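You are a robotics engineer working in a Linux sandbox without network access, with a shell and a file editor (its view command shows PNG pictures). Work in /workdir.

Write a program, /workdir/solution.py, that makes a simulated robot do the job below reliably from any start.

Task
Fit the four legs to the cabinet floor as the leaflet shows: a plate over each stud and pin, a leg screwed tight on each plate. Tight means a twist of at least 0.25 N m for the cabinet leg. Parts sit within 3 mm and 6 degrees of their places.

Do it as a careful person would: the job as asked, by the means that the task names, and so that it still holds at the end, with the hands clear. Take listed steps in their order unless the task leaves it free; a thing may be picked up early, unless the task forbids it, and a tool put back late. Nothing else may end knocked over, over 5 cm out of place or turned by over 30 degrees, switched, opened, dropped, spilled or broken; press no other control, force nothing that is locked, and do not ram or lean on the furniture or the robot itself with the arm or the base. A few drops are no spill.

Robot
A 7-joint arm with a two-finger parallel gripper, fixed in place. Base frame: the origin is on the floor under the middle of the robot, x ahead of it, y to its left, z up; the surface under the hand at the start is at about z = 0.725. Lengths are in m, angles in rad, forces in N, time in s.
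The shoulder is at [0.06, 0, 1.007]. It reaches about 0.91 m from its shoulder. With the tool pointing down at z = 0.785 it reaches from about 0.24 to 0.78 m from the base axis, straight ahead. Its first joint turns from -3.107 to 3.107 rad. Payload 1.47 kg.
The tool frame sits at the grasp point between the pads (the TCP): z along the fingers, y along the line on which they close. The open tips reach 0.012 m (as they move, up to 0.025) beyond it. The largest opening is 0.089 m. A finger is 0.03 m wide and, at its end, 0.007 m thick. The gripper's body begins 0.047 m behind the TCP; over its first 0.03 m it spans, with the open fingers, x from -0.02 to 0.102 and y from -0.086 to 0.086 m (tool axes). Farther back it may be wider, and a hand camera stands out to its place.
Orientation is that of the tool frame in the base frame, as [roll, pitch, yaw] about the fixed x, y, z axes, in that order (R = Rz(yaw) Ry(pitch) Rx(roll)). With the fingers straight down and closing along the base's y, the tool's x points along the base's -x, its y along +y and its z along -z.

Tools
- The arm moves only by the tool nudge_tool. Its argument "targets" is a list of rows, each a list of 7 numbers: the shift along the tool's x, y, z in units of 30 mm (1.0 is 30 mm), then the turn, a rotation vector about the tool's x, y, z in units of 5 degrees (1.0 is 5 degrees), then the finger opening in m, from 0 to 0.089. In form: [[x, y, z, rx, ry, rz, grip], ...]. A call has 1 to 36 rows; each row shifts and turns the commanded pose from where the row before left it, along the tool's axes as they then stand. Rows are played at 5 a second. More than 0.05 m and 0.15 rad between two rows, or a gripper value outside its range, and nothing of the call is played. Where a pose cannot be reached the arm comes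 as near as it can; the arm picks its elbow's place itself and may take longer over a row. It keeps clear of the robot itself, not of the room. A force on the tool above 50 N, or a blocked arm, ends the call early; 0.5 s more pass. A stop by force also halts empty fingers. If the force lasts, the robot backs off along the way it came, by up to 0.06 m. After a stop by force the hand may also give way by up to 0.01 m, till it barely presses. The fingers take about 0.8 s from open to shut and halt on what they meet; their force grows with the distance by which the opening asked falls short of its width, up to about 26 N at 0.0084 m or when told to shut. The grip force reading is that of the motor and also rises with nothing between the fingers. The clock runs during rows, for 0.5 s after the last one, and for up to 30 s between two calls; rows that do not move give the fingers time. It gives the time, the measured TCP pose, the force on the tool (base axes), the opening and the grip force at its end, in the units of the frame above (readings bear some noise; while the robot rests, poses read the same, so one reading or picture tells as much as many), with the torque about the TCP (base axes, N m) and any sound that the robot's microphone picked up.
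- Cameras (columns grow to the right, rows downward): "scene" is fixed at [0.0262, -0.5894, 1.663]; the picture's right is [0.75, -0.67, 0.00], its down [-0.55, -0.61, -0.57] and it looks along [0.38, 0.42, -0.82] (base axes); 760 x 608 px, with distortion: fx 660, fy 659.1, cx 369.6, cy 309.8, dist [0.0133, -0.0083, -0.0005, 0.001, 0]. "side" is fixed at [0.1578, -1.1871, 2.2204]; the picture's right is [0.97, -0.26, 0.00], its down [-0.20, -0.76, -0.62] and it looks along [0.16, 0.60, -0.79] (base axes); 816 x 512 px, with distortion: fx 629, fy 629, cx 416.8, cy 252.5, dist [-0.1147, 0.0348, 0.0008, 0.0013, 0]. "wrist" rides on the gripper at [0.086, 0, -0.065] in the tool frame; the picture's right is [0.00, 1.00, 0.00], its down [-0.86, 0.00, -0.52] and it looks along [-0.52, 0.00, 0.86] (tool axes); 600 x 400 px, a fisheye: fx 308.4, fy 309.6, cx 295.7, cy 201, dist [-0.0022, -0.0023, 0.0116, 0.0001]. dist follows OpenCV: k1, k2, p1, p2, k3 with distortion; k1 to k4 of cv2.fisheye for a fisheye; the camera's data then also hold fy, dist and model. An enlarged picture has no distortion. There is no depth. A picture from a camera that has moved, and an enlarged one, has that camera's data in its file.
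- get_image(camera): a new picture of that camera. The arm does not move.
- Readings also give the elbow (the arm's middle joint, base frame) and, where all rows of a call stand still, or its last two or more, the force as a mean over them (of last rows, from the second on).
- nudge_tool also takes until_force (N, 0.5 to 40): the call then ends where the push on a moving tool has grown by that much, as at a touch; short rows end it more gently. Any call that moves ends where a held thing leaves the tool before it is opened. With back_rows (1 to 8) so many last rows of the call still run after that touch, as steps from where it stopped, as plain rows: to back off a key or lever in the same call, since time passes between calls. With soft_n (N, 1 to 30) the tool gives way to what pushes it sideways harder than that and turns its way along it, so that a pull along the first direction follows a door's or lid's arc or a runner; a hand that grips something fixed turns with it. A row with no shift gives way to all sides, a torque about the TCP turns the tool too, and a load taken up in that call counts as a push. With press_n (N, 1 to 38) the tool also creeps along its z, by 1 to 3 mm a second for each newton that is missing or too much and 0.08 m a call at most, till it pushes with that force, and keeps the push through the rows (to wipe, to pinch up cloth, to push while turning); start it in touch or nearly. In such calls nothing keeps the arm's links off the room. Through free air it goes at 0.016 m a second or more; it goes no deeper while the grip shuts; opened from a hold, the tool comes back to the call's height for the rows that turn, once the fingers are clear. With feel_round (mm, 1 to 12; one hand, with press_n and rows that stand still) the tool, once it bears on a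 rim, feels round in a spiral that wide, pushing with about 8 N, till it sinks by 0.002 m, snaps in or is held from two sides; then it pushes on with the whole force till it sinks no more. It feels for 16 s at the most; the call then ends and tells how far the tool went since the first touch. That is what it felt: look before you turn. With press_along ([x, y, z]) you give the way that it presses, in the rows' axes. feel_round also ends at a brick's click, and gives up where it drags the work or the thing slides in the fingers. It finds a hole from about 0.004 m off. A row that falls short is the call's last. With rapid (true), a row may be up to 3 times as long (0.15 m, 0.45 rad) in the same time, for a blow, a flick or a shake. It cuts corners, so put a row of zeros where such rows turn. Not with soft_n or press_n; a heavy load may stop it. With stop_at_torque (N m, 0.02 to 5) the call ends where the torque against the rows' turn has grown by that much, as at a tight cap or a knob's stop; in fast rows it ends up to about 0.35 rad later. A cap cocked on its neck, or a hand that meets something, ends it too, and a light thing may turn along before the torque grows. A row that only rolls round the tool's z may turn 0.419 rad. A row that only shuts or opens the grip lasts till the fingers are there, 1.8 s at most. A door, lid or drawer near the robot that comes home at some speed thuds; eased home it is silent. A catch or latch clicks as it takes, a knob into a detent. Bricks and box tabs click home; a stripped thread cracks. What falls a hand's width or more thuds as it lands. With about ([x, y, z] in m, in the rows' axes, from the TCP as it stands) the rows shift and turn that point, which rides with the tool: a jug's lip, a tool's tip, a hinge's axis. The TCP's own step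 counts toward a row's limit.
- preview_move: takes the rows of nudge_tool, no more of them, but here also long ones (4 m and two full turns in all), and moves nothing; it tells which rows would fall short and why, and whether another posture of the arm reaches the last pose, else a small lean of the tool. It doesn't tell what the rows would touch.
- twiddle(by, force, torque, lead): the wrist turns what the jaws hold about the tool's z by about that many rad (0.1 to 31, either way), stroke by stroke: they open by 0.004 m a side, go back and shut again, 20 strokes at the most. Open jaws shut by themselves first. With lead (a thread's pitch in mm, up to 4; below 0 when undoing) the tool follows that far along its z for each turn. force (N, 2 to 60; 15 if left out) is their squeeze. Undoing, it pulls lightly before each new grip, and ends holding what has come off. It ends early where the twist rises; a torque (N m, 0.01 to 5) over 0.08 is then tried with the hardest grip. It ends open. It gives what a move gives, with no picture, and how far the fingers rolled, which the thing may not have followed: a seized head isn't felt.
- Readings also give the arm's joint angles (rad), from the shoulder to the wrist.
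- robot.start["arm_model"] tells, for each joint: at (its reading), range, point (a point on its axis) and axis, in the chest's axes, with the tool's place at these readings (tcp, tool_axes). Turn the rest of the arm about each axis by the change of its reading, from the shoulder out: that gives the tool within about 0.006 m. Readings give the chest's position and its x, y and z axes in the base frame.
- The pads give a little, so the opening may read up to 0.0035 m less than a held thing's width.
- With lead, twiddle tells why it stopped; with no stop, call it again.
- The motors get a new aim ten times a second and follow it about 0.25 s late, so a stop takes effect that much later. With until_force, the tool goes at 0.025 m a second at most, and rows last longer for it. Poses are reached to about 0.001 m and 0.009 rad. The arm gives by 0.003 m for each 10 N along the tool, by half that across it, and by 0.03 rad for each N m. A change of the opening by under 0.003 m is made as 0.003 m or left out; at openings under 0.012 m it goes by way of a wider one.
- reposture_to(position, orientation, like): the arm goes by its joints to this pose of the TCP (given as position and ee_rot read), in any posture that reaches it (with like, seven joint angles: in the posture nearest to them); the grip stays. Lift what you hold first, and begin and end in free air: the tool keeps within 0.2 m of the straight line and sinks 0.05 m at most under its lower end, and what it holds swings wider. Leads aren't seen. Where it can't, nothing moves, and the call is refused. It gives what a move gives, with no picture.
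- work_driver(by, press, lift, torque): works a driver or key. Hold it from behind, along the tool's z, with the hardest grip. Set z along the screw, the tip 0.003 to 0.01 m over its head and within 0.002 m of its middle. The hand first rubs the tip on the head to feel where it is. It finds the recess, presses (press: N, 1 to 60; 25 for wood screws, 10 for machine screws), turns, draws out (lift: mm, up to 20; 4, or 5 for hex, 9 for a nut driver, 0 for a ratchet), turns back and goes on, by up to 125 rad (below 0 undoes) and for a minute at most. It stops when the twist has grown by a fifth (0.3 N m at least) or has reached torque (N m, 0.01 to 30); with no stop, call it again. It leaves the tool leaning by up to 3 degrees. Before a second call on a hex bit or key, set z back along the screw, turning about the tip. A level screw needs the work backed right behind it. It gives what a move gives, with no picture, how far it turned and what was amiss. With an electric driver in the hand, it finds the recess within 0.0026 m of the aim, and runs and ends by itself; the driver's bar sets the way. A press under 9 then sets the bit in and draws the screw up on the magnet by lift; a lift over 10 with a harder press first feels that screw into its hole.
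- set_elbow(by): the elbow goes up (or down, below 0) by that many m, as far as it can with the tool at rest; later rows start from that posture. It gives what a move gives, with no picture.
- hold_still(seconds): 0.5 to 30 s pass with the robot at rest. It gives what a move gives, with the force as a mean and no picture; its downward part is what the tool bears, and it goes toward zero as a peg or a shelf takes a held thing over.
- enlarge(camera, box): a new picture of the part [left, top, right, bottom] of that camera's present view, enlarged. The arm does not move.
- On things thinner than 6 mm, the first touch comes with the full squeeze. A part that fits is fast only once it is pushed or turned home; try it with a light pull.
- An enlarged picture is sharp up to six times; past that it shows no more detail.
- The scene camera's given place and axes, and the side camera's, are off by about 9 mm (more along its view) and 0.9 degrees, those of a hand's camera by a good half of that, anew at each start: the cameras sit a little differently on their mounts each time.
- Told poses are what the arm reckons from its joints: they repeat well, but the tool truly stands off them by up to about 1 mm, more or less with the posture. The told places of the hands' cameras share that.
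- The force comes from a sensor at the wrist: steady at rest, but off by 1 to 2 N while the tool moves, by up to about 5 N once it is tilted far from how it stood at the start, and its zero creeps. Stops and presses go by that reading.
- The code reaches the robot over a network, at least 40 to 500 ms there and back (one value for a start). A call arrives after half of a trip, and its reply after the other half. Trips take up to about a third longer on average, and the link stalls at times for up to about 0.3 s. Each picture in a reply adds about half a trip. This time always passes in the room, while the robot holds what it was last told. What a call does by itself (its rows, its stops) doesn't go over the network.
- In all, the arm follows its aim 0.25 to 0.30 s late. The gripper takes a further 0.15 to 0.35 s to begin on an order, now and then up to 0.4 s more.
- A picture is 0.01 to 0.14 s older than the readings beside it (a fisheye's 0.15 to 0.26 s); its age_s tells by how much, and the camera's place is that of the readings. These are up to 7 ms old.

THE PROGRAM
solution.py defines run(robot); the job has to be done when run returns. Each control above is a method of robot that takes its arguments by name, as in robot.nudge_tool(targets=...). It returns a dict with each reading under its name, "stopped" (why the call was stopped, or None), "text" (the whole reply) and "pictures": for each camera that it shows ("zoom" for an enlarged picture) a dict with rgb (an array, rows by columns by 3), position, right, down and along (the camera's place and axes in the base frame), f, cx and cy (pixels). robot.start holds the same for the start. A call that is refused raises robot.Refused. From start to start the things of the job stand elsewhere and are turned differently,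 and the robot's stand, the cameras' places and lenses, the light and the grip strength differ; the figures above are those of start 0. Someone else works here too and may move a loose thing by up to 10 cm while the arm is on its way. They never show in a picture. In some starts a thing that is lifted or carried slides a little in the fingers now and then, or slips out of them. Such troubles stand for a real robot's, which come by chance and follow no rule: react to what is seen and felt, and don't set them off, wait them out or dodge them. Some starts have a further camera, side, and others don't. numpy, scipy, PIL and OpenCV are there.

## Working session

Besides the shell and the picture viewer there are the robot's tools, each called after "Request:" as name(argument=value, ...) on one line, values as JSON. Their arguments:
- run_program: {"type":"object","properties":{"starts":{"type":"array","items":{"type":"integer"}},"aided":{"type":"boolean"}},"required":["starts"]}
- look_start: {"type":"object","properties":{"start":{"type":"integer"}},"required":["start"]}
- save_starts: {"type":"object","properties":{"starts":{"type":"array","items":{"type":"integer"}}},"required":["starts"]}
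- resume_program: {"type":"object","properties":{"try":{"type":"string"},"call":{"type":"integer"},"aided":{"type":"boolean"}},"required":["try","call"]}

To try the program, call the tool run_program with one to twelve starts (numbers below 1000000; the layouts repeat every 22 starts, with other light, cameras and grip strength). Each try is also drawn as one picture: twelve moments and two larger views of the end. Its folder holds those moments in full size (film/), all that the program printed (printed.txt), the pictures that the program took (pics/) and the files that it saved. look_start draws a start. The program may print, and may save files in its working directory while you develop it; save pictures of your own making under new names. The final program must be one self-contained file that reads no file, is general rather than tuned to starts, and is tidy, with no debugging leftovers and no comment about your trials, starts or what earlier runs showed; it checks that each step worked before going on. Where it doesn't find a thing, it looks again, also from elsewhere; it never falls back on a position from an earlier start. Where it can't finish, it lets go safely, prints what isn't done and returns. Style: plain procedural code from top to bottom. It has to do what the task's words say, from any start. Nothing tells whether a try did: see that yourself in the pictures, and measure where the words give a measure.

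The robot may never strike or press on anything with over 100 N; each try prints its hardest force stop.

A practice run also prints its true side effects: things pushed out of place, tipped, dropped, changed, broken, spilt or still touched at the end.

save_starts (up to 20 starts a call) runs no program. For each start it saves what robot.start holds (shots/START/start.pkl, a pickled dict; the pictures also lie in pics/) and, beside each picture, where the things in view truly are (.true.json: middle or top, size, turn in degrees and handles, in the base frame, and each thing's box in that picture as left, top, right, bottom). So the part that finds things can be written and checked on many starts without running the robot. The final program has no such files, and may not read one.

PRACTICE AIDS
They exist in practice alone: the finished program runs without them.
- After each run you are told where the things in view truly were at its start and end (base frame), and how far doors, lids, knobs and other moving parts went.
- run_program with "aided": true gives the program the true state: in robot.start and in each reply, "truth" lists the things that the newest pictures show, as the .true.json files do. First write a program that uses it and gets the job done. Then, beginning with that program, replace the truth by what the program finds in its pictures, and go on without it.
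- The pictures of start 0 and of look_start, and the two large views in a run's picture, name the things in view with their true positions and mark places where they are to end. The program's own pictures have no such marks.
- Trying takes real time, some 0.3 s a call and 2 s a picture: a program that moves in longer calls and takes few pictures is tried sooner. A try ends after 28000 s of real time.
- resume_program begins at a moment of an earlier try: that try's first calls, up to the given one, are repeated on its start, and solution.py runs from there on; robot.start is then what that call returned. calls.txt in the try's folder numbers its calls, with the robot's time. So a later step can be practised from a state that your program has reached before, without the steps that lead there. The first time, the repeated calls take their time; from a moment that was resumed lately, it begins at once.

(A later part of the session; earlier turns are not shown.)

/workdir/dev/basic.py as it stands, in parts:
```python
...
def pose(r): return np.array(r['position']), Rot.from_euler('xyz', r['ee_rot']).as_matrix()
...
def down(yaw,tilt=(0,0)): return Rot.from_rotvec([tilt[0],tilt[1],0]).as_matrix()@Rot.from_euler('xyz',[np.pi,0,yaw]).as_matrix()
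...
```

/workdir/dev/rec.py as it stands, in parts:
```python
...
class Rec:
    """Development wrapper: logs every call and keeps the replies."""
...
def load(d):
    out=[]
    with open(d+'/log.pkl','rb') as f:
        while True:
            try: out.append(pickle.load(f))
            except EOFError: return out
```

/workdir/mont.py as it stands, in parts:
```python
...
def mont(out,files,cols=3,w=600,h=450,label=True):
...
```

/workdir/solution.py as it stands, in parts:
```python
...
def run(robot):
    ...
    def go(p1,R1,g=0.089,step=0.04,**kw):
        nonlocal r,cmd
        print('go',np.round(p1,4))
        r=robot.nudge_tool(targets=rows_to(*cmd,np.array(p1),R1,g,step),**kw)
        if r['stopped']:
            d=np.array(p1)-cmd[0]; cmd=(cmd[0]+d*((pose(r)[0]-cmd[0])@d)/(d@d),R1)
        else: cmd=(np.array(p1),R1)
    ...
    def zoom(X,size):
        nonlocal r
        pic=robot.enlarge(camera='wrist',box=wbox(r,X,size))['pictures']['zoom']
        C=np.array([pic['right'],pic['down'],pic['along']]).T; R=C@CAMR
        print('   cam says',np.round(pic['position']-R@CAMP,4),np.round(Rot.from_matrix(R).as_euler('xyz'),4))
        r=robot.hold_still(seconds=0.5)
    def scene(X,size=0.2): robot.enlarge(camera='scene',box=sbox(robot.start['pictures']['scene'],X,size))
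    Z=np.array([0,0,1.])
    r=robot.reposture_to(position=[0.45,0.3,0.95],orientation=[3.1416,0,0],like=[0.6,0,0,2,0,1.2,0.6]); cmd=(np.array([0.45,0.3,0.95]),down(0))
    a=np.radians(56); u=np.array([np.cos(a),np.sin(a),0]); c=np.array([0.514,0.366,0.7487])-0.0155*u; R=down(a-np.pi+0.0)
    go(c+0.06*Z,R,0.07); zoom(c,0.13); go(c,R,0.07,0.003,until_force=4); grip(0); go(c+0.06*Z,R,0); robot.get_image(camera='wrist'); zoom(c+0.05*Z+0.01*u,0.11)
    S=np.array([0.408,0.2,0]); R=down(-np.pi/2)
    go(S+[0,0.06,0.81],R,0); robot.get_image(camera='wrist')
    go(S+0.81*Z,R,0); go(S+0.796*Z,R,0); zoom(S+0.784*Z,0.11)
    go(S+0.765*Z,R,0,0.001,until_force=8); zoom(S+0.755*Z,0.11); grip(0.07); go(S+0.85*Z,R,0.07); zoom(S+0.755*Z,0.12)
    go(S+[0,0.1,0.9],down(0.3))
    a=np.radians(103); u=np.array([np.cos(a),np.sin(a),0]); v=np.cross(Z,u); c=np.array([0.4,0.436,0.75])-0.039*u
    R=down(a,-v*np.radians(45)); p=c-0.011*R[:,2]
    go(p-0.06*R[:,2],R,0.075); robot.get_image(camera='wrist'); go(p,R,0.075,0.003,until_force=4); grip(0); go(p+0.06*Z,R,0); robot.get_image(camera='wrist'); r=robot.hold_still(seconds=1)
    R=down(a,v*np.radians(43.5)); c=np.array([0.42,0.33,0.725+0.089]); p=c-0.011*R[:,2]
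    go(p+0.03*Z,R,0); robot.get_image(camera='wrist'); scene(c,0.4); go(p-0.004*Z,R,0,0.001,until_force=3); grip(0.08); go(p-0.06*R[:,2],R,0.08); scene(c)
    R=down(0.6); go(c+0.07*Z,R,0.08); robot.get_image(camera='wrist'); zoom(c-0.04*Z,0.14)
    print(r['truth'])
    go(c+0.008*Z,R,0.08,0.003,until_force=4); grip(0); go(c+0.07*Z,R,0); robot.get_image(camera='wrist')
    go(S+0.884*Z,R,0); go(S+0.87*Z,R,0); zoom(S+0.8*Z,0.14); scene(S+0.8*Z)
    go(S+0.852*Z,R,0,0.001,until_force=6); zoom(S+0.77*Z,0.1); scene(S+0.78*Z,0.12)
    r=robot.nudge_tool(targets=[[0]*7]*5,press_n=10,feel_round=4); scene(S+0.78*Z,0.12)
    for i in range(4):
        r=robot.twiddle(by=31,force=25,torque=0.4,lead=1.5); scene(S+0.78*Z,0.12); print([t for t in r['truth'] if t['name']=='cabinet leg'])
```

View /workdir/view/a.png

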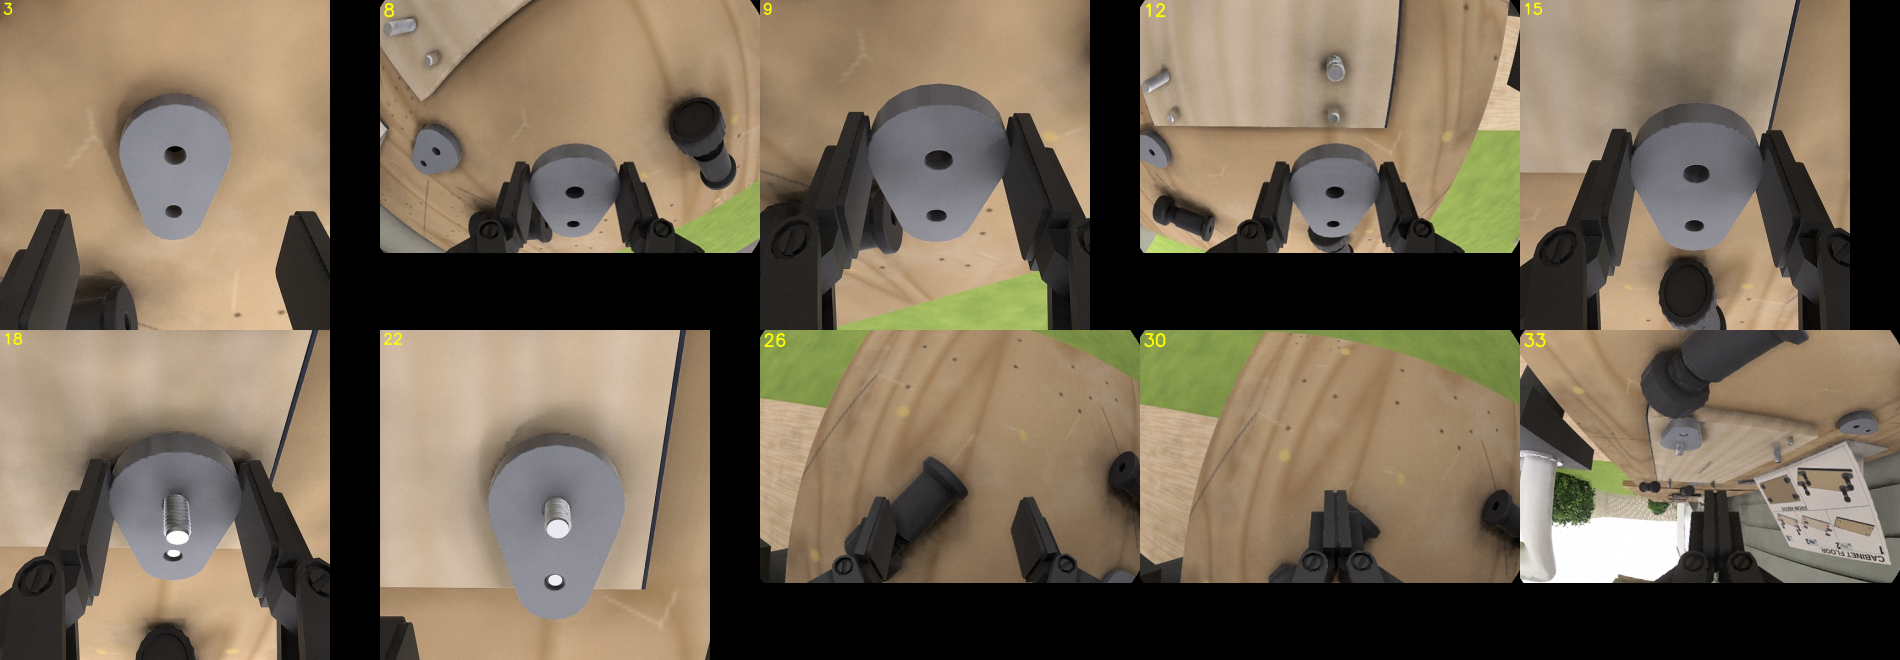

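```bash
cd /workdir; python3 - <<'EOF'
s=open('solution.py').read()
i=s.index("    a=np.radians(103)"); j=s.index("    go(p-0.06*R[:,2],R,0.075); robot.get")
s=s[:i]+'''    c0=np.array([0.4,0.436,0.75]); a=np.radians(103)
    for k in range(3):
        u=np.array([np.cos(a),np.sin(a),0]); v=np.cross(Z,u); c=c0-0.039*u; R=down(a,-v*np.radians(45)); p=c-0.011*R[:,2]
        go(p-0.09*R[:,2],R,0.075)
        t=min([t for t in robot.get_image(camera='wrist')['truth'] if t['name']=='cabinet leg'],key=lambda t:np.linalg.norm(t['centre']-c0)); print(t)
        if np.linalg.norm(t['centre']-c0)<0.003: break
        c0=np.array(t['centre'])+0.001*Z; a=np.radians(t['yaw'])
'''+s[j:]
s=s.replace("    R=down(a,v*np.radians(43.5));","    a=1.8; u=np.array([np.cos(a),np.sin(a),0]); v=np.cross(Z,u); R=down(a,v*np.radians(43.5));")
s=s.replace("    print(r['truth'])\n","""    t=min([t for t in r['truth'] if t['name']=='cabinet leg'],key=lambda t:np.linalg.norm(t['centre']-c)); print(t); c[:2]=t['centre'][:2]; go(c+0.07*Z,R,0.08)\n""")
s=s.replace("print([t for t in r['truth'] if t['name']=='cabinet leg'])","print([t for t in r['truth'] if t['name']=='cabinet leg'][0])")
s=s.replace("zoom(c,0.13); ","").replace("robot.get_image(camera='wrist'); zoom(c+0.05*Z+0.01*u,0.11)","").replace("; zoom(S+0.784*Z,0.11)","")
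open('solution.py','w').write(s)
EOF
cat > show.sh <<'EOF'
#!/bin/bash
sed -e 's/nudge_tool//; s/stop=None//; s/stop=stopped[^[]*//; s/the force on the tool changed by.*got//; s/hold_still{[^}]*}/hold/' $1/printed.txt | grep -v "enlarge\|get_image" | sed -e '/twiddle\|press/!s/ T=[^o]*/ /' | cut -c1-${2:-520}
EOF
chmod +x show.sh
```

```text
(no output)
```

Request:
run_program(starts=[0], aided=true)

```text
start 0: the program ran to its end; ended at 266 s after 61 calls; force stops 0; side effects: none; picture: runs/005_start0/film.png
truly, at the start (base frame, m): cabinet floor panel middle [0.48, 0.01, 0.747], turned -90.0 degrees; leg plate middle [0.651, 0.293, 0.731], turned -1.0 degrees; leg plate middle [0.514, 0.366, 0.731], turned 56.0 degrees; leg plate middle [0.514, -0.316, 0.731], turned -122.0 degrees; leg plate middle [0.712, -0.262, 0.731], turned -133.0 degrees; cabinet leg middle [0.4, 0.436, 0.749], turned 103.0 degrees; cabinet leg middle [0.327, -0.408, 0.749], turned -129.0 degrees; cabinet leg middle [0.501, -0.499, 0.749], turned -101.0 degrees; cabinet leg middle [0.644, 0.422, 0.749], turned 162.0 degrees; leaflet middle [0.793, 0.023, 0.858], turned -88.0 degrees
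truly, at the end (base frame, m): cabinet floor panel middle [0.477, 0.002, 0.747], turned -89.0 degrees; leg plate middle [0.651, 0.293, 0.731], turned -1.0 degrees; leg plate middle [0.402, 0.207, 0.749], turned 91.0 degrees; leg plate middle [0.514, -0.316, 0.731], turned -122.0 degrees; leg plate middle [0.712, -0.262, 0.731], turned -133.0 degrees; cabinet leg middle [0.402, 0.191, 0.805], turned 92.0 degrees; cabinet leg middle [0.327, -0.408, 0.749], turned -129.0 degrees; cabinet leg middle [0.501, -0.499, 0.749], turned -101.0 degrees; cabinet leg middle [0.644, 0.422, 0.749], turned 162.0 degrees; leaflet middle [0.793, 0.023, 0.858], turned -88.0 degrees
ge{'camera': 'scene', 'box': [204, 170, 270, 235]}  (2.0s)
  #54 twiddle{'by': 31, 'force': 25, 'torque': 0.4, 'lead': 1.5} t=186.7 p=[0.4026, 0.1915, 0.8538] e=[3.14, 0.0, -2.038] F=[-0.2, 0.7, 0.0] T=[-0.1, -0.04, 0.0] o=0.0737 g=0.0 q=[0.33, -0.08, 0.18, 2.48, 0.02, 0.73, 2.53] stop=None ['mean force: [-0.32, 0.68, -0.11]', 'fingers rolled: 18.326', 'strokes: 7'] (119.7s)
  #55 enlarge{'camera': 'scene', 'box': [204, 170, 270, 235]}  (1.7s)
{'name': 'cabinet leg', 'centre': [0.403, 0.192, 0.807], 'size': [0.05, 0.05, 0.1], 'yaw': 133.0, 'tilt': 0, 'foot_top_z': [0.757, 0.857]}
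  #56 twiddle{'by': 31, 'force': 25, 'torque': 0.4, 'lead': 1.5} t=237.1 p=[0.4024, 0.1914, 0.8533] e=[3.136, 0.006, 1.403] F=[-0.2, 0.5, -0.2] T=[-0.06, -0.03, 0.0] o=0.0733 g=0.1 q=[0.37, -0.08, 0.14, 2.49, 0.0, 0.73, -0.9] stop=the twist at the wrist rose to the torque asked for ['mean force: [-0.27, 0.5, -0.16]', 'fingers rolled: 6.929', 'strokes: 5', 'stopped: the twist at the wrist rose to the torque asked for'] (86.0s)
  #57 enlarge{'camera': 'scene', 'box': [204, 170, 270, 235]}  (1.9s)
{'name': 'cabinet leg', 'centre': [0.403, 0.191, 0.805], 'size': [0.05, 0.05, 0.1], 'yaw': 98.0, 'tilt': 0, 'foot_top_z': [0.755, 0.855]}
  #58 twiddle{'by': 31, 'force': 25, 'torque': 0.4, 'lead': 1.5} t=251.1 p=[0.4024, 0.1913, 0.8536] e=[3.141, 0.003, 1.354] F=[0.1, 0.3, -0.2] T=[-0.03, 0.02, 0.01] o=0.0733 g=0.1 q=[0.37, -0.08, 0.14, 2.48, 0.01, 0.74, -0.85] stop=the twist at the wrist rose to the torque asked for ['mean force: [-0.05, 0.33, -0.1]', 'fingers rolled: 0.0', 'strokes: 2', 'stopped: the twist at the wrist rose to the torque asked for'] (30.0s)
  #59 enlarge{'camera': 'scene', 'box': [204, 170, 270, 235]}  (1.7s)
{'name': 'cabinet leg', 'centre': [0.402, 0.191, 0.805], 'size': [0.05, 0.05, 0.1], 'yaw': 92.0, 'tilt': 0, 'foot_top_z': [0.755, 0.855]}
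  #60 twiddle{'by': 31, 'force': 25, 'torque': 0.4, 'lead': 1.5} t=265.1 p=[0.4021, 0.1918, 0.8538] e=[3.141, 0.003, 1.353] F=[0.0, 0.3, -0.1] T=[-0.04, -0.02, -0.01] o=0.0733 g=0.0 q=[0.37, -0.08, 0.14, 2.48, 0.01, 0.74, -0.85] stop=the twist at the wrist rose to the torque asked for ['mean force: [0.05, 0.6, -0.09]', 'fingers rolled: 0.0', 'strokes: 2', 'stopped: the twist at the wrist rose to the torque asked for'] (27.4s)
  #61 enlarge{'camera': 'scene', 'box': [204, 170, 270, 235]}  (1.9s)
{'name': 'cabinet leg', 'centre': [0.402, 0.191, 0.805], 'size': [0.05, 0.05, 0.1], 'yaw': 92.0, 'tilt': 0, 'foot_top_z': [0.755, 0.855]}
```

```bash
cd /workdir; d=$(ls -d runs/* | tail -1); echo $d; ./show.sh $d 600 | tail -n +24 | grep -v "^go\| hold t"; cat > dev/sheet.py <<'EOF'
import sys; sys.path.insert(0,'/workdir/dev'); sys.path.insert(0,'/workdir')
from rec import load; from mont import mont; import cv2
d=sys.argv[1]; lo,hi=int(sys.argv[2]),int(sys.argv[3]); cols=int(sys.argv[4]) if len(sys.argv)>4 else 5; w=int(sys.argv[5]) if len(sys.argv)>5 else 340
ims=[]
for i,(n,kw,r,t) in enumerate(load(d)):
    if i and r['pictures'] and lo<=i<=hi:
        im=list(r['pictures'].values())[0]['rgb'][...,::-1].copy(); cv2.putText(im,str(i),(5,30),0,1.1,(0,255,255),2); ims.append(im)
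print(len(ims)); mont('/workdir/view/a.png',ims,cols,w,int(w*0.85))
EOF
python3 dev/sheet.py $d 18 100
```

```text
runs/005_start0
  #17 {'targets': 15} t=41.5 p=[0.4077, 0.2993, 0.899] e=[3.141, -0.001, 0.309] F=[0.0, 0.0, 0.0] o=0.0889 g=0.1 q=[0.83, 0.04, -0.12, 2.19, 0.01, 0.9, 0.4]   (4.1s)
  #18 {'targets': 13} t=45.1 p=[0.4249, 0.3286, 0.8212] e=[3.138, -0.786, 1.806] F=[-0.2, 0.2, -0.3] o=0.0748 g=0.1 q=[0.64, 0.29, -0.16, 2.27, 1.26, 0.85, -2.33]   (5.2s)
{'name': 'cabinet leg', 'centre': [0.4, 0.436, 0.749], 'size': [0.05, 0.05, 0.1], 'yaw': 103.0, 'tilt': 88, 'foot_top_z': [0.722, 0.776]}
  #20 {'targets': 1} t=46.8 p=[0.4204, 0.3489, 0.8] e=[3.138, -0.785, 1.801] F=[-0.5, 0.3, -0.2] o=0.0748 g=0.1 q=[0.65, 0.35, -0.12, 2.24, 1.34, 0.8, -2.36]   (1.3s)
  #22 {'targets': 20, 'until_force': 4} t=52.3 p=[0.4099, 0.3905, 0.7565] e=[3.14, -0.785, 1.801] F=[-0.6, 0.2, 0.1] o=0.0748 g=0.1 q=[0.69, 0.5, -0.05, 2.15, 1.47, 0.73, -2.44]   (5.9s)
  #23 {'targets': 3} t=54.4 p=[0.4103, 0.3901, 0.7571] e=[3.138, -0.785, 1.801] F=[-0.7, 0.4, 0.4] o=0.0499 g=26.2 q=[0.69, 0.5, -0.05, 2.16, 1.47, 0.73, -2.43]  ['mean force: [-0.77, 0.36, 0.22]'] (3.7s)
  #24 {'targets': 2} t=55.9 p=[0.4102, 0.3897, 0.8173] e=[3.14, -0.784, 1.8] F=[-0.7, 0.3, -0.9] o=0.0499 g=24.9 q=[0.7, 0.34, -0.06, 2.2, 1.34, 0.75, -2.27]   (2.4s)
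  #27 {'targets': 12} t=61.7 p=[0.417, 0.3373, 0.8521] e=[3.141, 0.758, 1.801] F=[0.4, 0.6, -0.2] o=0.0499 g=26.2 q=[1.35, 0.65, -0.45, 1.62, -0.3, 1.44, -0.76]   (6.5s)
  #30 {'targets': 35, 'until_force': 3} t=70.2 p=[0.4179, 0.338, 0.8227] e=[-3.14, 0.758, 1.803] F=[0.0, 0.1, 0.8] o=0.0499 g=25.6 q=[1.36, 0.71, -0.46, 1.62, -0.27, 1.38, -0.76] ["stopped in row 32: "] (15.1s)
  #31 {'targets': 3} t=72.1 p=[0.4179, 0.338, 0.8228] e=[-3.14, 0.758, 1.803] F=[0.1, 0.3, 0.5] o=0.0796 g=0.1 q=[1.36, 0.71, -0.46, 1.62, -0.27, 1.39, -0.76]  ['mean force: [0.07, 0.17, 0.53]'] (3.4s)
  #32 {'targets': 2} t=73.5 p=[0.4079, 0.3772, 0.8653] e=[-3.14, 0.759, 1.804] F=[0.3, 0.1, 0.1] o=0.0796 g=0.0 q=[1.36, 0.74, -0.44, 1.43, -0.25, 1.56, -0.78]   (1.9s)
  #34 {'targets': 11} t=77.3 p=[0.4195, 0.3299, 0.8841] e=[-3.14, -0.002, 0.603] F=[-0.5, 0.0, -0.3] o=0.0796 g=0.0 q=[1.34, 0.19, -0.62, 2.1, 0.14, 0.89, 0.04]   (4.1s)
   cam says [0.4202 0.3296 0.8837] [-3.1414 -0.0048  0.6017]
{'name': 'cabinet leg', 'centre': [0.421, 0.332, 0.775], 'size': [0.05, 0.05, 0.1], 'yaw': 103.0, 'tilt': 0, 'foot_top_z': [0.725, 0.825]}
  #38 {'targets': 1} t=81.0 p=[0.4208, 0.3325, 0.8844] e=[-3.14, -0.002, 0.603] F=[-0.2, 0.1, 0.0] o=0.0796 g=0.1 q=[1.34, 0.2, -0.62, 2.09, 0.15, 0.89, 0.03]   (1.1s)
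  #39 {'targets': 21, 'until_force': 4} t=86.2 p=[0.4204, 0.3321, 0.8211] e=[-3.14, 0.0, 0.603] F=[-0.3, 0.3, -0.1] o=0.0796 g=0.0 q=[1.28, 0.32, -0.56, 2.14, 0.25, 0.74, -0.04]   (4.8s)
  #40 {'targets': 3} t=88.9 p=[0.4205, 0.3322, 0.8214] e=[-3.14, -0.002, 0.603] F=[-0.2, 0.4, -0.2] o=0.0495 g=26.5 q=[1.28, 0.32, -0.56, 2.14, 0.25, 0.74, -0.04]  ['mean force: [-0.24, 0.23, -0.07]'] (4.8s)
  #41 {'targets': 2} t=91.0 p=[0.4213, 0.333, 0.8828] e=[-3.14, -0.002, 0.603] F=[-0.1, 0.2, -0.8] o=0.0495 g=26.0 q=[1.31, 0.2, -0.58, 2.09, 0.14, 0.89, 0.04]   (4.0s)
  #43 {'targets': 4} t=94.1 p=[0.408, 0.2004, 0.8833] e=[3.141, -0.002, 0.603] F=[-0.2, 0.4, -1.1] o=0.0495 g=25.9 q=[1.27, -0.15, -0.74, 2.42, -0.13, 0.83, 0.02]   (4.8s)
  #44 {'targets': 1} t=95.2 p=[0.4085, 0.2004, 0.8687] e=[3.141, -0.002, 0.603] F=[-0.1, 0.2, -0.8] o=0.0495 g=25.5 q=[1.27, -0.11, -0.75, 2.44, -0.1, 0.79, -0.0]   (1.7s)
   cam says [0.4089 0.2005 0.8687] [ 3.1411 -0.0049  0.6018]
  #48 {'targets': 19, 'until_force': 6} t=101.6 p=[0.4078, 0.2007, 0.8574] e=[-3.14, -0.002, 0.603] F=[-0.4, 0.0, 0.1] o=0.0495 g=25.9 q=[1.27, -0.08, -0.75, 2.45, -0.08, 0.75, -0.02] ["stopped in row 15: "] (7.5s)
   cam says [0.4082 0.2008 0.8573] [-3.1407 -0.0051  0.6013]
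  #52 {'targets': 5, 'press_n': 10, 'feel_round': 4} t=118.5 p=[0.4036, 0.1918, 0.8571] e=[3.14, -0.011, 0.592] F=[7.5, -2.2, 9.6] T=[-0.01, 0.05, -0.05] o=0.0495 g=26.1 q=[1.22, -0.12, -0.71, 2.49, -0.12, 0.74, 0.0]  ['mean force: [-0.34, 0.12, 7.06]', 'the tool went since the first touch: [-0.0042, -0.0091, -0.0002]'] (37.8s)
  #54 twiddle{'by': 31, 'force': 25, 'torque': 0.4, 'lead': 1.5} t=186.7 p=[0.4026, 0.1915, 0.8538] e=[3.14, 0.0, -2.038] F=[-0.2, 0.7, 0.0] T=[-0.1, -0.04, 0.0] o=0.0737 g=0.0 q=[0.33, -0.08, 0.18, 2.48, 0.02, 0.73, 2.53]  ['mean force: [-0.32, 0.68, -0.11]', 'fingers rolled: 18.326', 'strokes: 7'] (119.7s)
{'name': 'cabinet leg', 'centre': [0.403, 0.192, 0.807], 'size': [0.05, 0.05, 0.1], 'yaw': 133.0, 'tilt': 0, 'foot_top_z': [0.757, 0.857]}
  #56 twiddle{'by': 31, 'force': 25, 'torque': 0.4, 'lead': 1.5} t=237.1 p=[0.4024, 0.1914, 0.8533] e=[3.136, 0.006, 1.403] F=[-0.2, 0.5, -0.2] T=[-0.06, -0.03, 0.0] o=0.0733 g=0.1 q=[0.37, -0.08, 0.14, 2.49, 0.0, 0.73, -0.9] stop=the twist at the wrist rose to the torque asked for ['mean force: [-0.27, 0.5, -0.16]', 'fingers rolled: 6.929', 'strokes: 5', 'stopped: the twist at the wrist rose to the torque asked for'] (86.0s)
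{'name': 'cabinet leg', 'centre': [0.403, 0.191, 0.805], 'size': [0.05, 0.05, 0.1], 'yaw': 98.0, 'tilt': 0, 'foot_top_z': [0.755, 0.855]}
  #58 twiddle{'by': 31, 'force': 25, 'torque': 0.4, 'lead': 1.5} t=251.1 p=[0.4024, 0.1913, 0.8536] e=[3.141, 0.003, 1.354] F=[0.1, 0.3, -0.2] T=[-0.03, 0.02, 0.01] o=0.0733 g=0.1 q=[0.37, -0.08, 0.14, 2.48, 0.01, 0.74, -0.85] stop=the twist at the wrist rose to the torque asked for ['mean force: [-0.05, 0.33, -0.1]', 'fingers rolled: 0.0', 'strokes: 2', 'stopped: the twist at the wrist rose to the torque asked for'] (30.0s)
{'name': 'cabinet leg', 'centre': [0.402, 0.191, 0.805], 'size': [0.05, 0.05, 0.1], 'yaw': 92.0, 'tilt': 0, 'foot_top_z': [0.755, 0.855]}
  #60 twiddle{'by': 31, 'force': 25, 'torque': 0.4, 'lead': 1.5} t=265.1 p=[0.4021, 0.1918, 0.8538] e=[3.141, 0.003, 1.353] F=[0.0, 0.3, -0.1] T=[-0.04, -0.02, -0.01] o=0.0733 g=0.0 q=[0.37, -0.08, 0.14, 2.48, 0.01, 0.74, -0.85] stop=the twist at the wrist rose to the torque asked for ['mean force: [0.05, 0.6, -0.09]', 'fingers rolled: 0.0', 'strokes: 2', 'stopped: the twist at the wrist rose to the torque asked for'] (27.4s)
{'name': 'cabinet leg', 'centre': [0.402, 0.191, 0.805], 'size': [0.05, 0.05, 0.1], 'yaw': 92.0, 'tilt': 0, 'foot_top_z': [0.755, 0.855]}
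18
```

View /workdir/view/a.png

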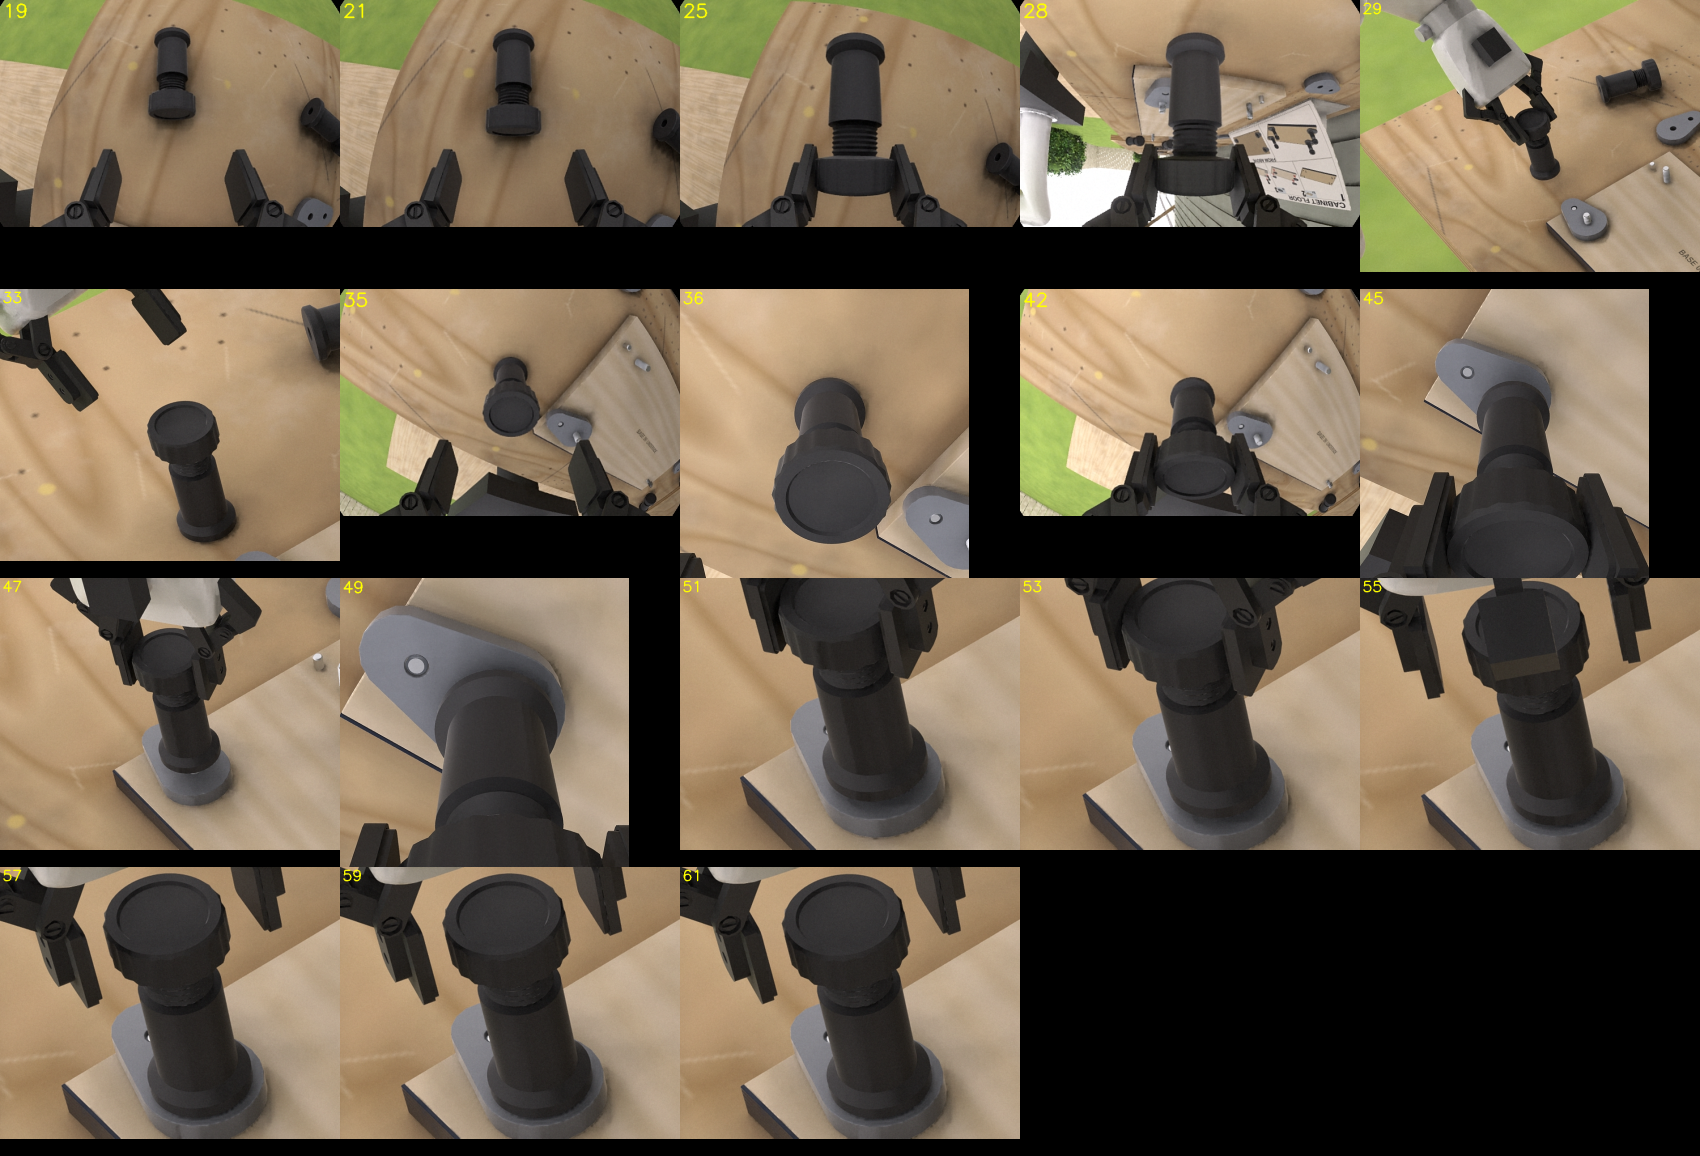

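```bash
cd /workdir; cat > dev/p0_head.py <<'EOF'
"""Fit the four plates, then the four legs, to the cabinet floor.

Everything is found with the hand camera.  A pose is a pair (position, axes), the axes being the
columns of a rotation matrix.  A plate's frame lies at the foot of its stud hole with x toward the
pin hole; a leg's frame lies at the mouth of its bore with z toward the foot.
"""
import itertools

import cv2
import numpy as np
from scipy.optimize import least_squares, minimize
from scipy.spatial.transform import Rotation

X, Y, UP = np.eye(3)
DOWN = np.diag([1.0, -1.0, -1.0])

# The parts, in metres.
PANEL = np.array([0.48, 0.23, 0.018])
STUD_PLACES = [(0.19, 0.072), (0.19, -0.072), (-0.19, -0.072), (-0.19, 0.072)]
STUD_HEIGHT = 0.027
PIN_OFFSET = 0.036
PLATE_THICKNESS = 0.012
LEG_LENGTH = 0.1
THREAD_LENGTH = 0.006
THREAD_PITCH_MM = 1.5
TIGHT = 0.25
LEAFLET = np.array([0.42, 0.297])
LEAFLET_LEAN = 0.48

# The hand.
WIDE_OPEN = 0.089
CAMERA_PLACE = np.array([0.086, 0.0, -0.065])
CAMERA_AXES = Rotation.from_euler("zy", [np.pi / 2, -0.5455]).as_matrix()

# What is known of the robot and the room while the program runs.
S = {}


# ---------------------------------------------------------------- geometry

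def turn(vector):
    return Rotation.from_rotvec(vector).as_matrix()


def angle_between(a, b):
    return Rotation.from_matrix(a.T @ b).magnitude()


def unit(vector):
    return vector / np.linalg.norm(vector)


def heading(angle):
    return np.array([np.cos(angle), np.sin(angle), 0.0])


def bearing(vector):
    return np.arctan2(vector[1], vector[0])


def gap(a, b):
    """Distance between two points as seen from above."""
    return np.hypot(a[0] - b[0], a[1] - b[1])


def compose(a, b):
    return a[0] + a[1] @ b[0], a[1] @ b[1]


def inverse(pose):
    return -pose[1].T @ pose[0], pose[1].T


def shifted(pose, by):
    return pose[0] + by, pose[1]


def to_world(pose, points):
    return pose[0] + points @ pose[1].T


def to_local(pose, points):
    return (points - pose[0]) @ pose[1]


def grid(*axes):
    return np.array(list(itertools.product(*axes)), float)


def ring(radius, z, count=40, x=0.0):
    a = np.arange(count) * 2 * np.pi / count
    return np.c_[x + radius * np.cos(a), radius * np.sin(a), np.full(count, z)]

EOF
cat > dev/p1_kin.py <<'EOF'

# ---------------------------------------------------------------- the arm's kinematics

def forward(joints):
    """For rows of joint angles: the TCP, the tool's axes, and each joint's place and axis."""
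    model = S["arm"]
    axes = np.tile(np.eye(3), (len(joints), 1, 1))
    origin = np.tile(S["chest"], (len(joints), 1))
    places, hinges = [], []
    for i, (point, axis) in enumerate(zip(model["point"], model["axis"])):
        places.append(origin + axes @ point)
        hinges.append(axes @ axis)
        axes = axes @ turn(np.outer(joints[:, i] - model["at"][i], axis))
        origin = places[-1] - axes @ point
    return (origin + axes @ model["tcp"], axes @ model["tool_axes"].T,
            np.stack(places, 1), np.stack(hinges, 1))


def solve_joints(positions, axes, joints):
    """Joint angles for many tool poses, from the given guesses, and which of them got there."""
    low, high = S["arm"]["range"].T + np.array([[0.1], [-0.1]])
    low[3] = 0.62
    joints = np.clip(joints, low, high)
    weight = np.tile([1, 1, 0.15, 1, 1, 1, 1.0], (len(joints), 1))
    for _ in range(40):
        tcp, tool, places, hinges = forward(joints)
        twist = Rotation.from_matrix(axes @ tool.transpose(0, 2, 1)).as_rotvec()
        error = np.c_[positions - tcp, 0.3 * twist]
        if np.abs(error).max() < 2e-4:
            break
        jacobian = np.concatenate([np.cross(hinges, tcp[:, None] - places), 0.3 * hinges], 2)
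        weighted = jacobian * weight[..., None]
        gram = jacobian.transpose(0, 2, 1) @ weighted + 1e-4 * np.eye(6)
        step = (weighted @ np.linalg.solve(gram, error[..., None]))[..., 0]
        wanted = joints + step / np.maximum(1, np.abs(step).max(1, keepdims=True) / 0.4)
        joints = np.clip(wanted, low, high)
        weight[joints != wanted] *= 0.3
    return joints, np.abs(error).max(1) < 6e-4


def postures(poses):
    """For each tool pose an easy posture and its strain, which is infinite if out of reach."""
    positions, axes = (np.array(column) for column in zip(*poses))
    wrists = positions - 0.2 * axes[:, :, 2] - S["shoulder"]
    swing = np.arctan2(wrists[:, 1], wrists[:, 0])
    roll = (swing + np.arctan2(-axes[:, 1, 0] - axes[:, 0, 1], axes[:, 0, 0] - axes[:, 1, 1])
            + np.pi) % (2 * np.pi) - np.pi
    guesses = np.tile([0, 0.4, 0, 1.9, 0, 0.9, 0.0], (3, len(poses), 1))
    guesses[:, :, 0] = swing
    guesses[:, :, 6] = roll, roll - 2 * np.pi * np.sign(roll), roll
    guesses[2, :, 5] = -0.4
    joints, reached = solve_joints(np.tile(positions, (3, 1)), np.tile(axes, (3, 1, 1)),
                                   guesses.reshape(-1, 7))
    strain = (np.abs(joints[:, 2]) + 0.3 * joints[:, 4] ** 2 + np.maximum(0, np.abs(joints[:, 6]) - 2.5)
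              + np.maximum(0, 0.4 - np.abs(joints[:, 5])) + 2 * np.maximum(0, 0.95 - joints[:, 3])
              + 3 * np.maximum(0, joints[:, 3] - 2.7))
    reached &= (np.abs(joints[:, 2]) < 1.0) & (np.abs(joints[:, 4]) < 2.1)
    strain = np.where(reached, strain, np.inf).reshape(3, -1)
    best, index = strain.argmin(0), np.arange(len(poses))
    return joints.reshape(3, -1, 7)[best, index], strain[best, index]


def read_arm(start):
    S["arm"] = {key: np.array(value, float) for key, value in start["arm_model"].items()}
    S["arm"]["axis"] /= np.linalg.norm(S["arm"]["axis"], axis=1, keepdims=True)
    S["chest"] = np.array(start["chest position"])
    S["shoulder"] = S["chest"] + S["arm"]["point"][0]

EOF
cat > dev/t_kin.py <<'EOF'
import pickle,time,json
exec(open('/workdir/dev/p0_head.py').read()); exec(open('/workdir/dev/p1_kin.py').read())
print(CAMERA_AXES.T.round(4))
d=pickle.load(open('/workdir/shots/0/start.pkl','rb')); read_arm(d)
for i in range(1,4):
    e=pickle.load(open(f'/workdir/shots/{i}/start.pkl','rb')); print(forward(np.array([e['joint angles']]))[0].round(4),e['position'])
for yaw in [0,1.5,3.0,3.14,-3.0]:
    t=time.time(); q,s=postures([(np.array([x,0,0.749]),turn(UP*yaw)@DOWN) for x in [0.25,0.3,0.5,0.7,0.75,0.77,0.78]]); print(yaw,s.round(2),q[2].round(2),time.time()-t)
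for tilt in [15,30,45,55]:
  for az in [0,45,90,135,180]:
    xs=np.arange(0.3,0.96,0.04); a=np.radians(az); R=turn(-np.cross(UP,heading(a))*np.radians(tilt))@turn(UP*a)@DOWN
    q,s=postures([(np.array([x,0,0.755]),R) for x in xs]); print(tilt,az,s.round(1))
for z in [0.98,1.1]:
  q,s=postures([(np.array([x,0,z]),turn(-Y*t)@DOWN) for t in (0.545,0.3) for x in [0.4,0.5,0.6,0.7]]); print(q.round(2),s.round(2))
EOF
python3 dev/t_kin.py
```

```text
[[ 0.      1.      0.    ]
 [-0.8549  0.     -0.5188]
 [-0.5188  0.      0.8549]]
[[0.4621 0.0254 0.9856]] [0.4618, 0.0262, 0.9855]
[[ 0.4447 -0.2956  1.0029]] [0.4447, -0.2959, 1.0031]
[[ 0.4428 -0.1358  1.0103]] [0.4422, -0.1362, 1.0102]
0 [ inf 1.2  0.   0.   0.   0.24 0.61] [ 0.    0.32 -0.    2.36 -0.    0.46  0.  ] 0.0143280029296875
1.5 [ inf 1.2  0.   0.   0.   0.24 0.61] [ 0.    0.32 -0.    2.36 -0.    0.46 -1.5 ] 0.014266729354858398
3.0 [ inf 1.75 0.54 0.54 0.56 0.83 1.23] [-0.09  0.32  0.09  2.36 -0.06  0.46 -2.95] 0.013296127319335938
3.14 [ inf 2.06 0.82 0.82 0.93 1.36 1.95] [-0.37  0.34  0.35  2.35 -0.25  0.48 -2.95] 0.013123035430908203
-3.0 [ inf 1.75 0.54 0.54 0.56 0.83 1.24] [ 0.1   0.32 -0.09  2.36  0.06  0.46  2.95] 0.013223409652709961
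15 0 [inf 1.8 1.1 0.8 0.4 0.4 0.3 0.2 0.2 0.1 0.  0.  0.  0.  inf inf inf]
15 45 [2.3 1.4 1.  0.6 0.4 0.3 0.3 0.2 0.1 0.1 0.1 0.1 0.  0.6 inf inf inf]
15 90 [1.  0.6 0.3 0.1 0.1 0.1 0.1 0.1 0.1 0.1 0.1 0.1 inf inf inf inf inf]
15 135 [0.8 0.4 0.2 0.2 0.2 0.1 0.1 0.1 0.1 0.  0.  inf inf inf inf inf inf]
15 180 [inf inf 1.3 1.1 1.  0.9 0.9 0.9 0.9 0.9 1.3 inf inf inf inf inf inf]
30 0 [inf inf inf 0.8 0.5 0.1 0.  0.1 0.2 0.3 0.3 0.4 0.3 0.1 0.  inf inf]
30 45 [1.7 1.4 1.  0.9 0.9 0.8 0.8 0.7 0.6 0.4 0.3 0.3 0.2 0.2 inf inf inf]
30 90 [1.  0.6 0.3 0.3 0.3 0.2 0.2 0.2 0.2 0.2 0.2 0.1 inf inf inf inf inf]
30 135 [0.4 0.4 0.4 0.3 0.3 0.3 0.2 0.2 0.2 0.1 inf inf inf inf inf inf inf]
30 180 [1.4 1.2 1.  1.  0.9 0.9 0.9 0.9 1.  inf inf inf inf inf inf inf inf]
45 0 [inf inf inf 0.9 0.5 0.2 0.  0.  0.  0.  0.  0.  0.1 0.2 0.3 0.3 inf]
45 45 [1.7 1.4 1.  0.7 0.8 0.9 1.  1.  0.9 0.9 0.8 0.7 0.6 0.5 0.5 inf inf]
45 90 [0.8 0.6 0.6 0.5 0.4 0.4 0.3 0.3 0.3 0.3 0.2 0.4 inf inf inf inf inf]
45 135 [0.5 0.5 0.5 0.4 0.4 0.3 0.3 0.2 0.4 inf inf inf inf inf inf inf inf]
45 180 [1.  1.  0.9 0.9 0.9 0.9 0.9 1.6 inf inf inf inf inf inf inf inf inf]
55 0 [inf inf inf inf 0.4 0.1 0.  0.  0.  0.  0.  0.  0.  0.  0.1 0.2 inf]
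55 45 [1.6 1.2 0.9 0.8 0.8 0.8 0.9 1.  1.1 1.1 1.  0.9 0.8 0.7 0.6 inf inf]
55 90 [0.7 0.7 0.6 0.6 0.5 0.5 0.4 0.3 0.3 0.3 0.3 0.9 inf inf inf inf inf]
55 135 [0.6 0.5 0.5 0.4 0.4 0.4 0.3 0.3 inf inf inf inf inf inf inf inf inf]
55 180 [0.9 0.9 0.9 0.9 0.9 0.9 1.5 inf inf inf inf inf inf inf inf inf inf]
[[ 0.   -0.89 -0.    2.92 -0.    0.57  0.  ]
 [ 0.   -0.43 -0.    2.64 -0.    0.38  0.  ]
 [ 0.   -0.08 -0.    2.32 -0.    0.36  0.  ]
 [ 0.    0.24 -0.    1.93 -0.    0.43  0.  ]
 [ 0.   -0.7  -0.    2.7  -0.    0.84  0.  ]
 [ 0.   -0.31 -0.    2.42 -0.    0.73  0.  ]
 [ 0.    0.02 -0.    2.07 -0.    0.74  0.  ]
 [ 0.    0.35 -0.    1.64 -0.    0.85  0.  ]] [0.65 0.02 0.04 0.   0.   0.   0.   0.  ]
[[ 0.   -0.92 -0.    2.58 -0.    0.93  0.  ]
 [ 0.   -0.53 -0.    2.37 -0.    0.76  0.  ]
 [ 0.   -0.19 -0.    2.07 -0.    0.71  0.  ]
 [ 0.    0.15 -0.    1.69 -0.    0.75  0.  ]
 [ 0.   -0.72 -0.    2.37 -0.    1.19  0.  ]
 [ 0.   -0.37 -0.    2.12 -0.    1.09  0.  ]
 [ 0.   -0.03 -0.    1.79 -0.    1.08  0.  ]
 [ 0.    0.34 -0.    1.32 -0.    1.18  0.  ]] [0. 0. 0. 0. 0. 0. 0. 0.]
```

```bash
cd /workdir; cat > dev/p2_move.py <<'EOF'

# ---------------------------------------------------------------- moving

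def measured():
    reply = S["reply"]
    return np.array(reply["position"]), Rotation.from_euler("xyz", reply["ee_rot"]).as_matrix()


def call(control, **arguments):
    """Run a control that gives readings; if the tool isn't where it was sent, count from there."""
    S["reply"] = getattr(S["robot"], control)(**arguments)
    position, axes = measured()
    if np.linalg.norm(position - S["aim"][0]) > 0.003 or angle_between(axes, S["aim"][1]) > 0.02:
        S["aim"] = position, axes
    return S["reply"]


def line(start, end, step):
    """Poses from start (left out) to end, no farther apart than a row may be."""
    twist = Rotation.from_matrix(start[1].T @ end[1]).as_rotvec()
    count = int(max(np.linalg.norm(end[0] - start[0]) / step, np.linalg.norm(twist) / 0.145)) + 1
    return [(start[0] + (end[0] - start[0]) * t, start[1] @ turn(twist * t))
            for t in np.arange(1, count + 1) / count]


def play(poses, **options):
    """Send the tool through the poses.  True if it came to the last one without a stop."""
    for first in range(0, len(poses), 36):
        part, rows, start = poses[first:first + 36], [], S["aim"]
        for before, after in zip([start] + part, part):
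            shift, axes = compose(inverse(before), after)
            twist = Rotation.from_matrix(axes).as_rotvec(degrees=True)
            rows.append(np.r_[shift / 0.03, twist / 5, S["grip"]].tolist())
        S["aim"] = part[-1]
        reply = call("nudge_tool", targets=rows, **options)
        if reply["stopped"]:
            S["aim"] = measured()
            if "lies on the row's line" in reply["stopped"]:
                way = unit(part[-1][0] - start[0])
                S["aim"] = start[0] + way * ((S["aim"][0] - start[0]) @ way), part[-1][1]
            return False
        if S["aim"] is not part[-1]:
            return False
    return True


def move(pose, step=0.03, **options):
    return play(line(S["aim"], pose, step), **options)


def set_grip(opening):
    S["grip"] = float(min(opening, WIDE_OPEN))
    play([S["aim"]] * 2)
    return S["reply"]["opening"]


def reposture(pose, joints):
    """Go to the pose by the joints, into the given posture.  False if the robot refuses."""
    try:
        S["reply"] = S["robot"].reposture_to(
            position=pose[0].tolist(), like=joints.tolist(),
            orientation=Rotation.from_matrix(pose[1]).as_euler("xyz").tolist())
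    except S["robot"].Refused:
        return False
    arrived = not S["reply"]["stopped"] and np.linalg.norm(measured()[0] - pose[0]) < 0.003
    S["aim"] = pose if arrived else measured()
    return arrived

EOF
cat > dev/p3_cam.py <<'EOF'

# ---------------------------------------------------------------- the hand camera

def mounted(view):
    """The view, with the camera put where the calibration says that it sits on the hand."""
    correction = S["mount"][:3], turn(S["mount"][3:])
    return dict(view, eye=compose(view["told"], correction))


def view_of(picture):
    axes = Rotation.from_matrix(np.c_[picture["right"], picture["down"], picture["along"]])
    told = np.array(picture["position"], float), axes.as_matrix()
    return mounted(dict(picture, rgb=picture["rgb"].astype(np.float32), told=told,
                        opening=S["reply"]["opening"],
                        tool=compose(told, inverse((CAMERA_PLACE, CAMERA_AXES)))))


def project(view, points):
    """Pixels at which points of the base frame show."""
    ray = to_local(view["eye"], points)
    if view.get("model") == "fisheye":
        radius = np.hypot(ray[..., :1], ray[..., 1:2]) + 1e-9
        angle = np.arctan2(radius, ray[..., 2:])
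        flat = ray[..., :2] / radius * angle * np.polyval([*view["dist"][::-1], 1], angle ** 2)
    else:
        flat = ray[..., :2] / np.maximum(ray[..., 2:], 0.005)
    return flat * (view["f"], view.get("fy", view["f"])) + (view["cx"], view["cy"])


def sample(image, pixels):
    """The image's values at a table of pixels; zero outside it."""
    return cv2.remap(image, np.clip(pixels, -9999, 9999).astype(np.float32), None, cv2.INTER_LINEAR)


def snapshot():
    return view_of(S["robot"].get_image(camera="wrist")["pictures"]["wrist"])


def close_up(point, size):
    """An enlarged picture that shows a stretch of this size round the point."""
    lens = dict(S["robot"].start["pictures"]["wrist"])
    lens = mounted(dict(lens, told=compose(measured(), (CAMERA_PLACE, CAMERA_AXES))))
    corner = np.array(lens["rgb"].shape[1::-1])
    half = np.clip(lens["f"] * np.arctan(size / 2 / np.linalg.norm(point - lens["eye"][0])), 50, 190)
    middle = np.clip(project(lens, point), half, corner - half)
    box = np.r_[middle - half, middle + half].astype(int).tolist()
    return view_of(S["robot"].enlarge(camera="wrist", box=box)["pictures"]["zoom"])


def looking_at(point, distance, yaw, lean):
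    """The tool pose that puts the point in the picture's middle, the tool leaning toward yaw."""
    axes = turn(UP * yaw) @ turn(-Y * lean) @ DOWN
    return point - axes @ (CAMERA_PLACE + distance * CAMERA_AXES[:, 2]), axes

EOF
cat > solution.py <<'EOF'
import sys; sys.path.insert(0,'/workdir/dev')
from rec import Rec
for f in ['p0_head','p1_kin','p2_move','p3_cam']: exec(open(f'/workdir/dev/{f}.py').read())
def go(pose):
    q,s=postures([pose])
    if np.isfinite(s[0]): return reposture(pose,q[0])
def run(robot):
    robot=Rec(robot); S.update(robot=robot,reply=robot.start,grip=0.089,mount=np.zeros(6)); S['aim']=measured(); read_arm(robot.start)
    robot.tag='survey'
    for i,az in enumerate([0.8,0.27,-0.27,-0.8]):
        pose=looking_at(np.array([0.06,0,0.725])+0.52*heading(az),0.47,az,0.545)
        go(pose) if i==0 else move(pose,0.045)
        snapshot()
    T=[t for t in robot.start['truth']]; P=[t for t in T if 'panel' in t['name']][0]
    u=heading(np.radians(P['yaw'])); v=np.cross(UP,u); v*=np.sign(v[0]); u*=np.sign(u[1])
    st=np.r_[P['centre'][:2],0.757]-0.19*u-0.072*v; robot.tag='stud'
    for i,(d,yaw,lean) in enumerate([(0.25,-0.5,0.3),(0.15,-0.5,0),(0.15,1.5,0),(0.15,-2.5,0)]):
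        pose=looking_at(st,d,yaw,lean)
        go(pose) if i==0 else move(pose,0.045)
        close_up(st,0.1)
    for name,tag in [('leg plate','plate'),('cabinet leg','leg')]:
        t=min([t for t in T if t['name']==name],key=lambda t:gap(t['centre'],[0.4,-0.4])); c=np.array(t['centre']); robot.tag=tag
        go(looking_at(c,0.25,bearing(c),0.4)); close_up(c,0.24)
EOF
```

```text
(no output)
```

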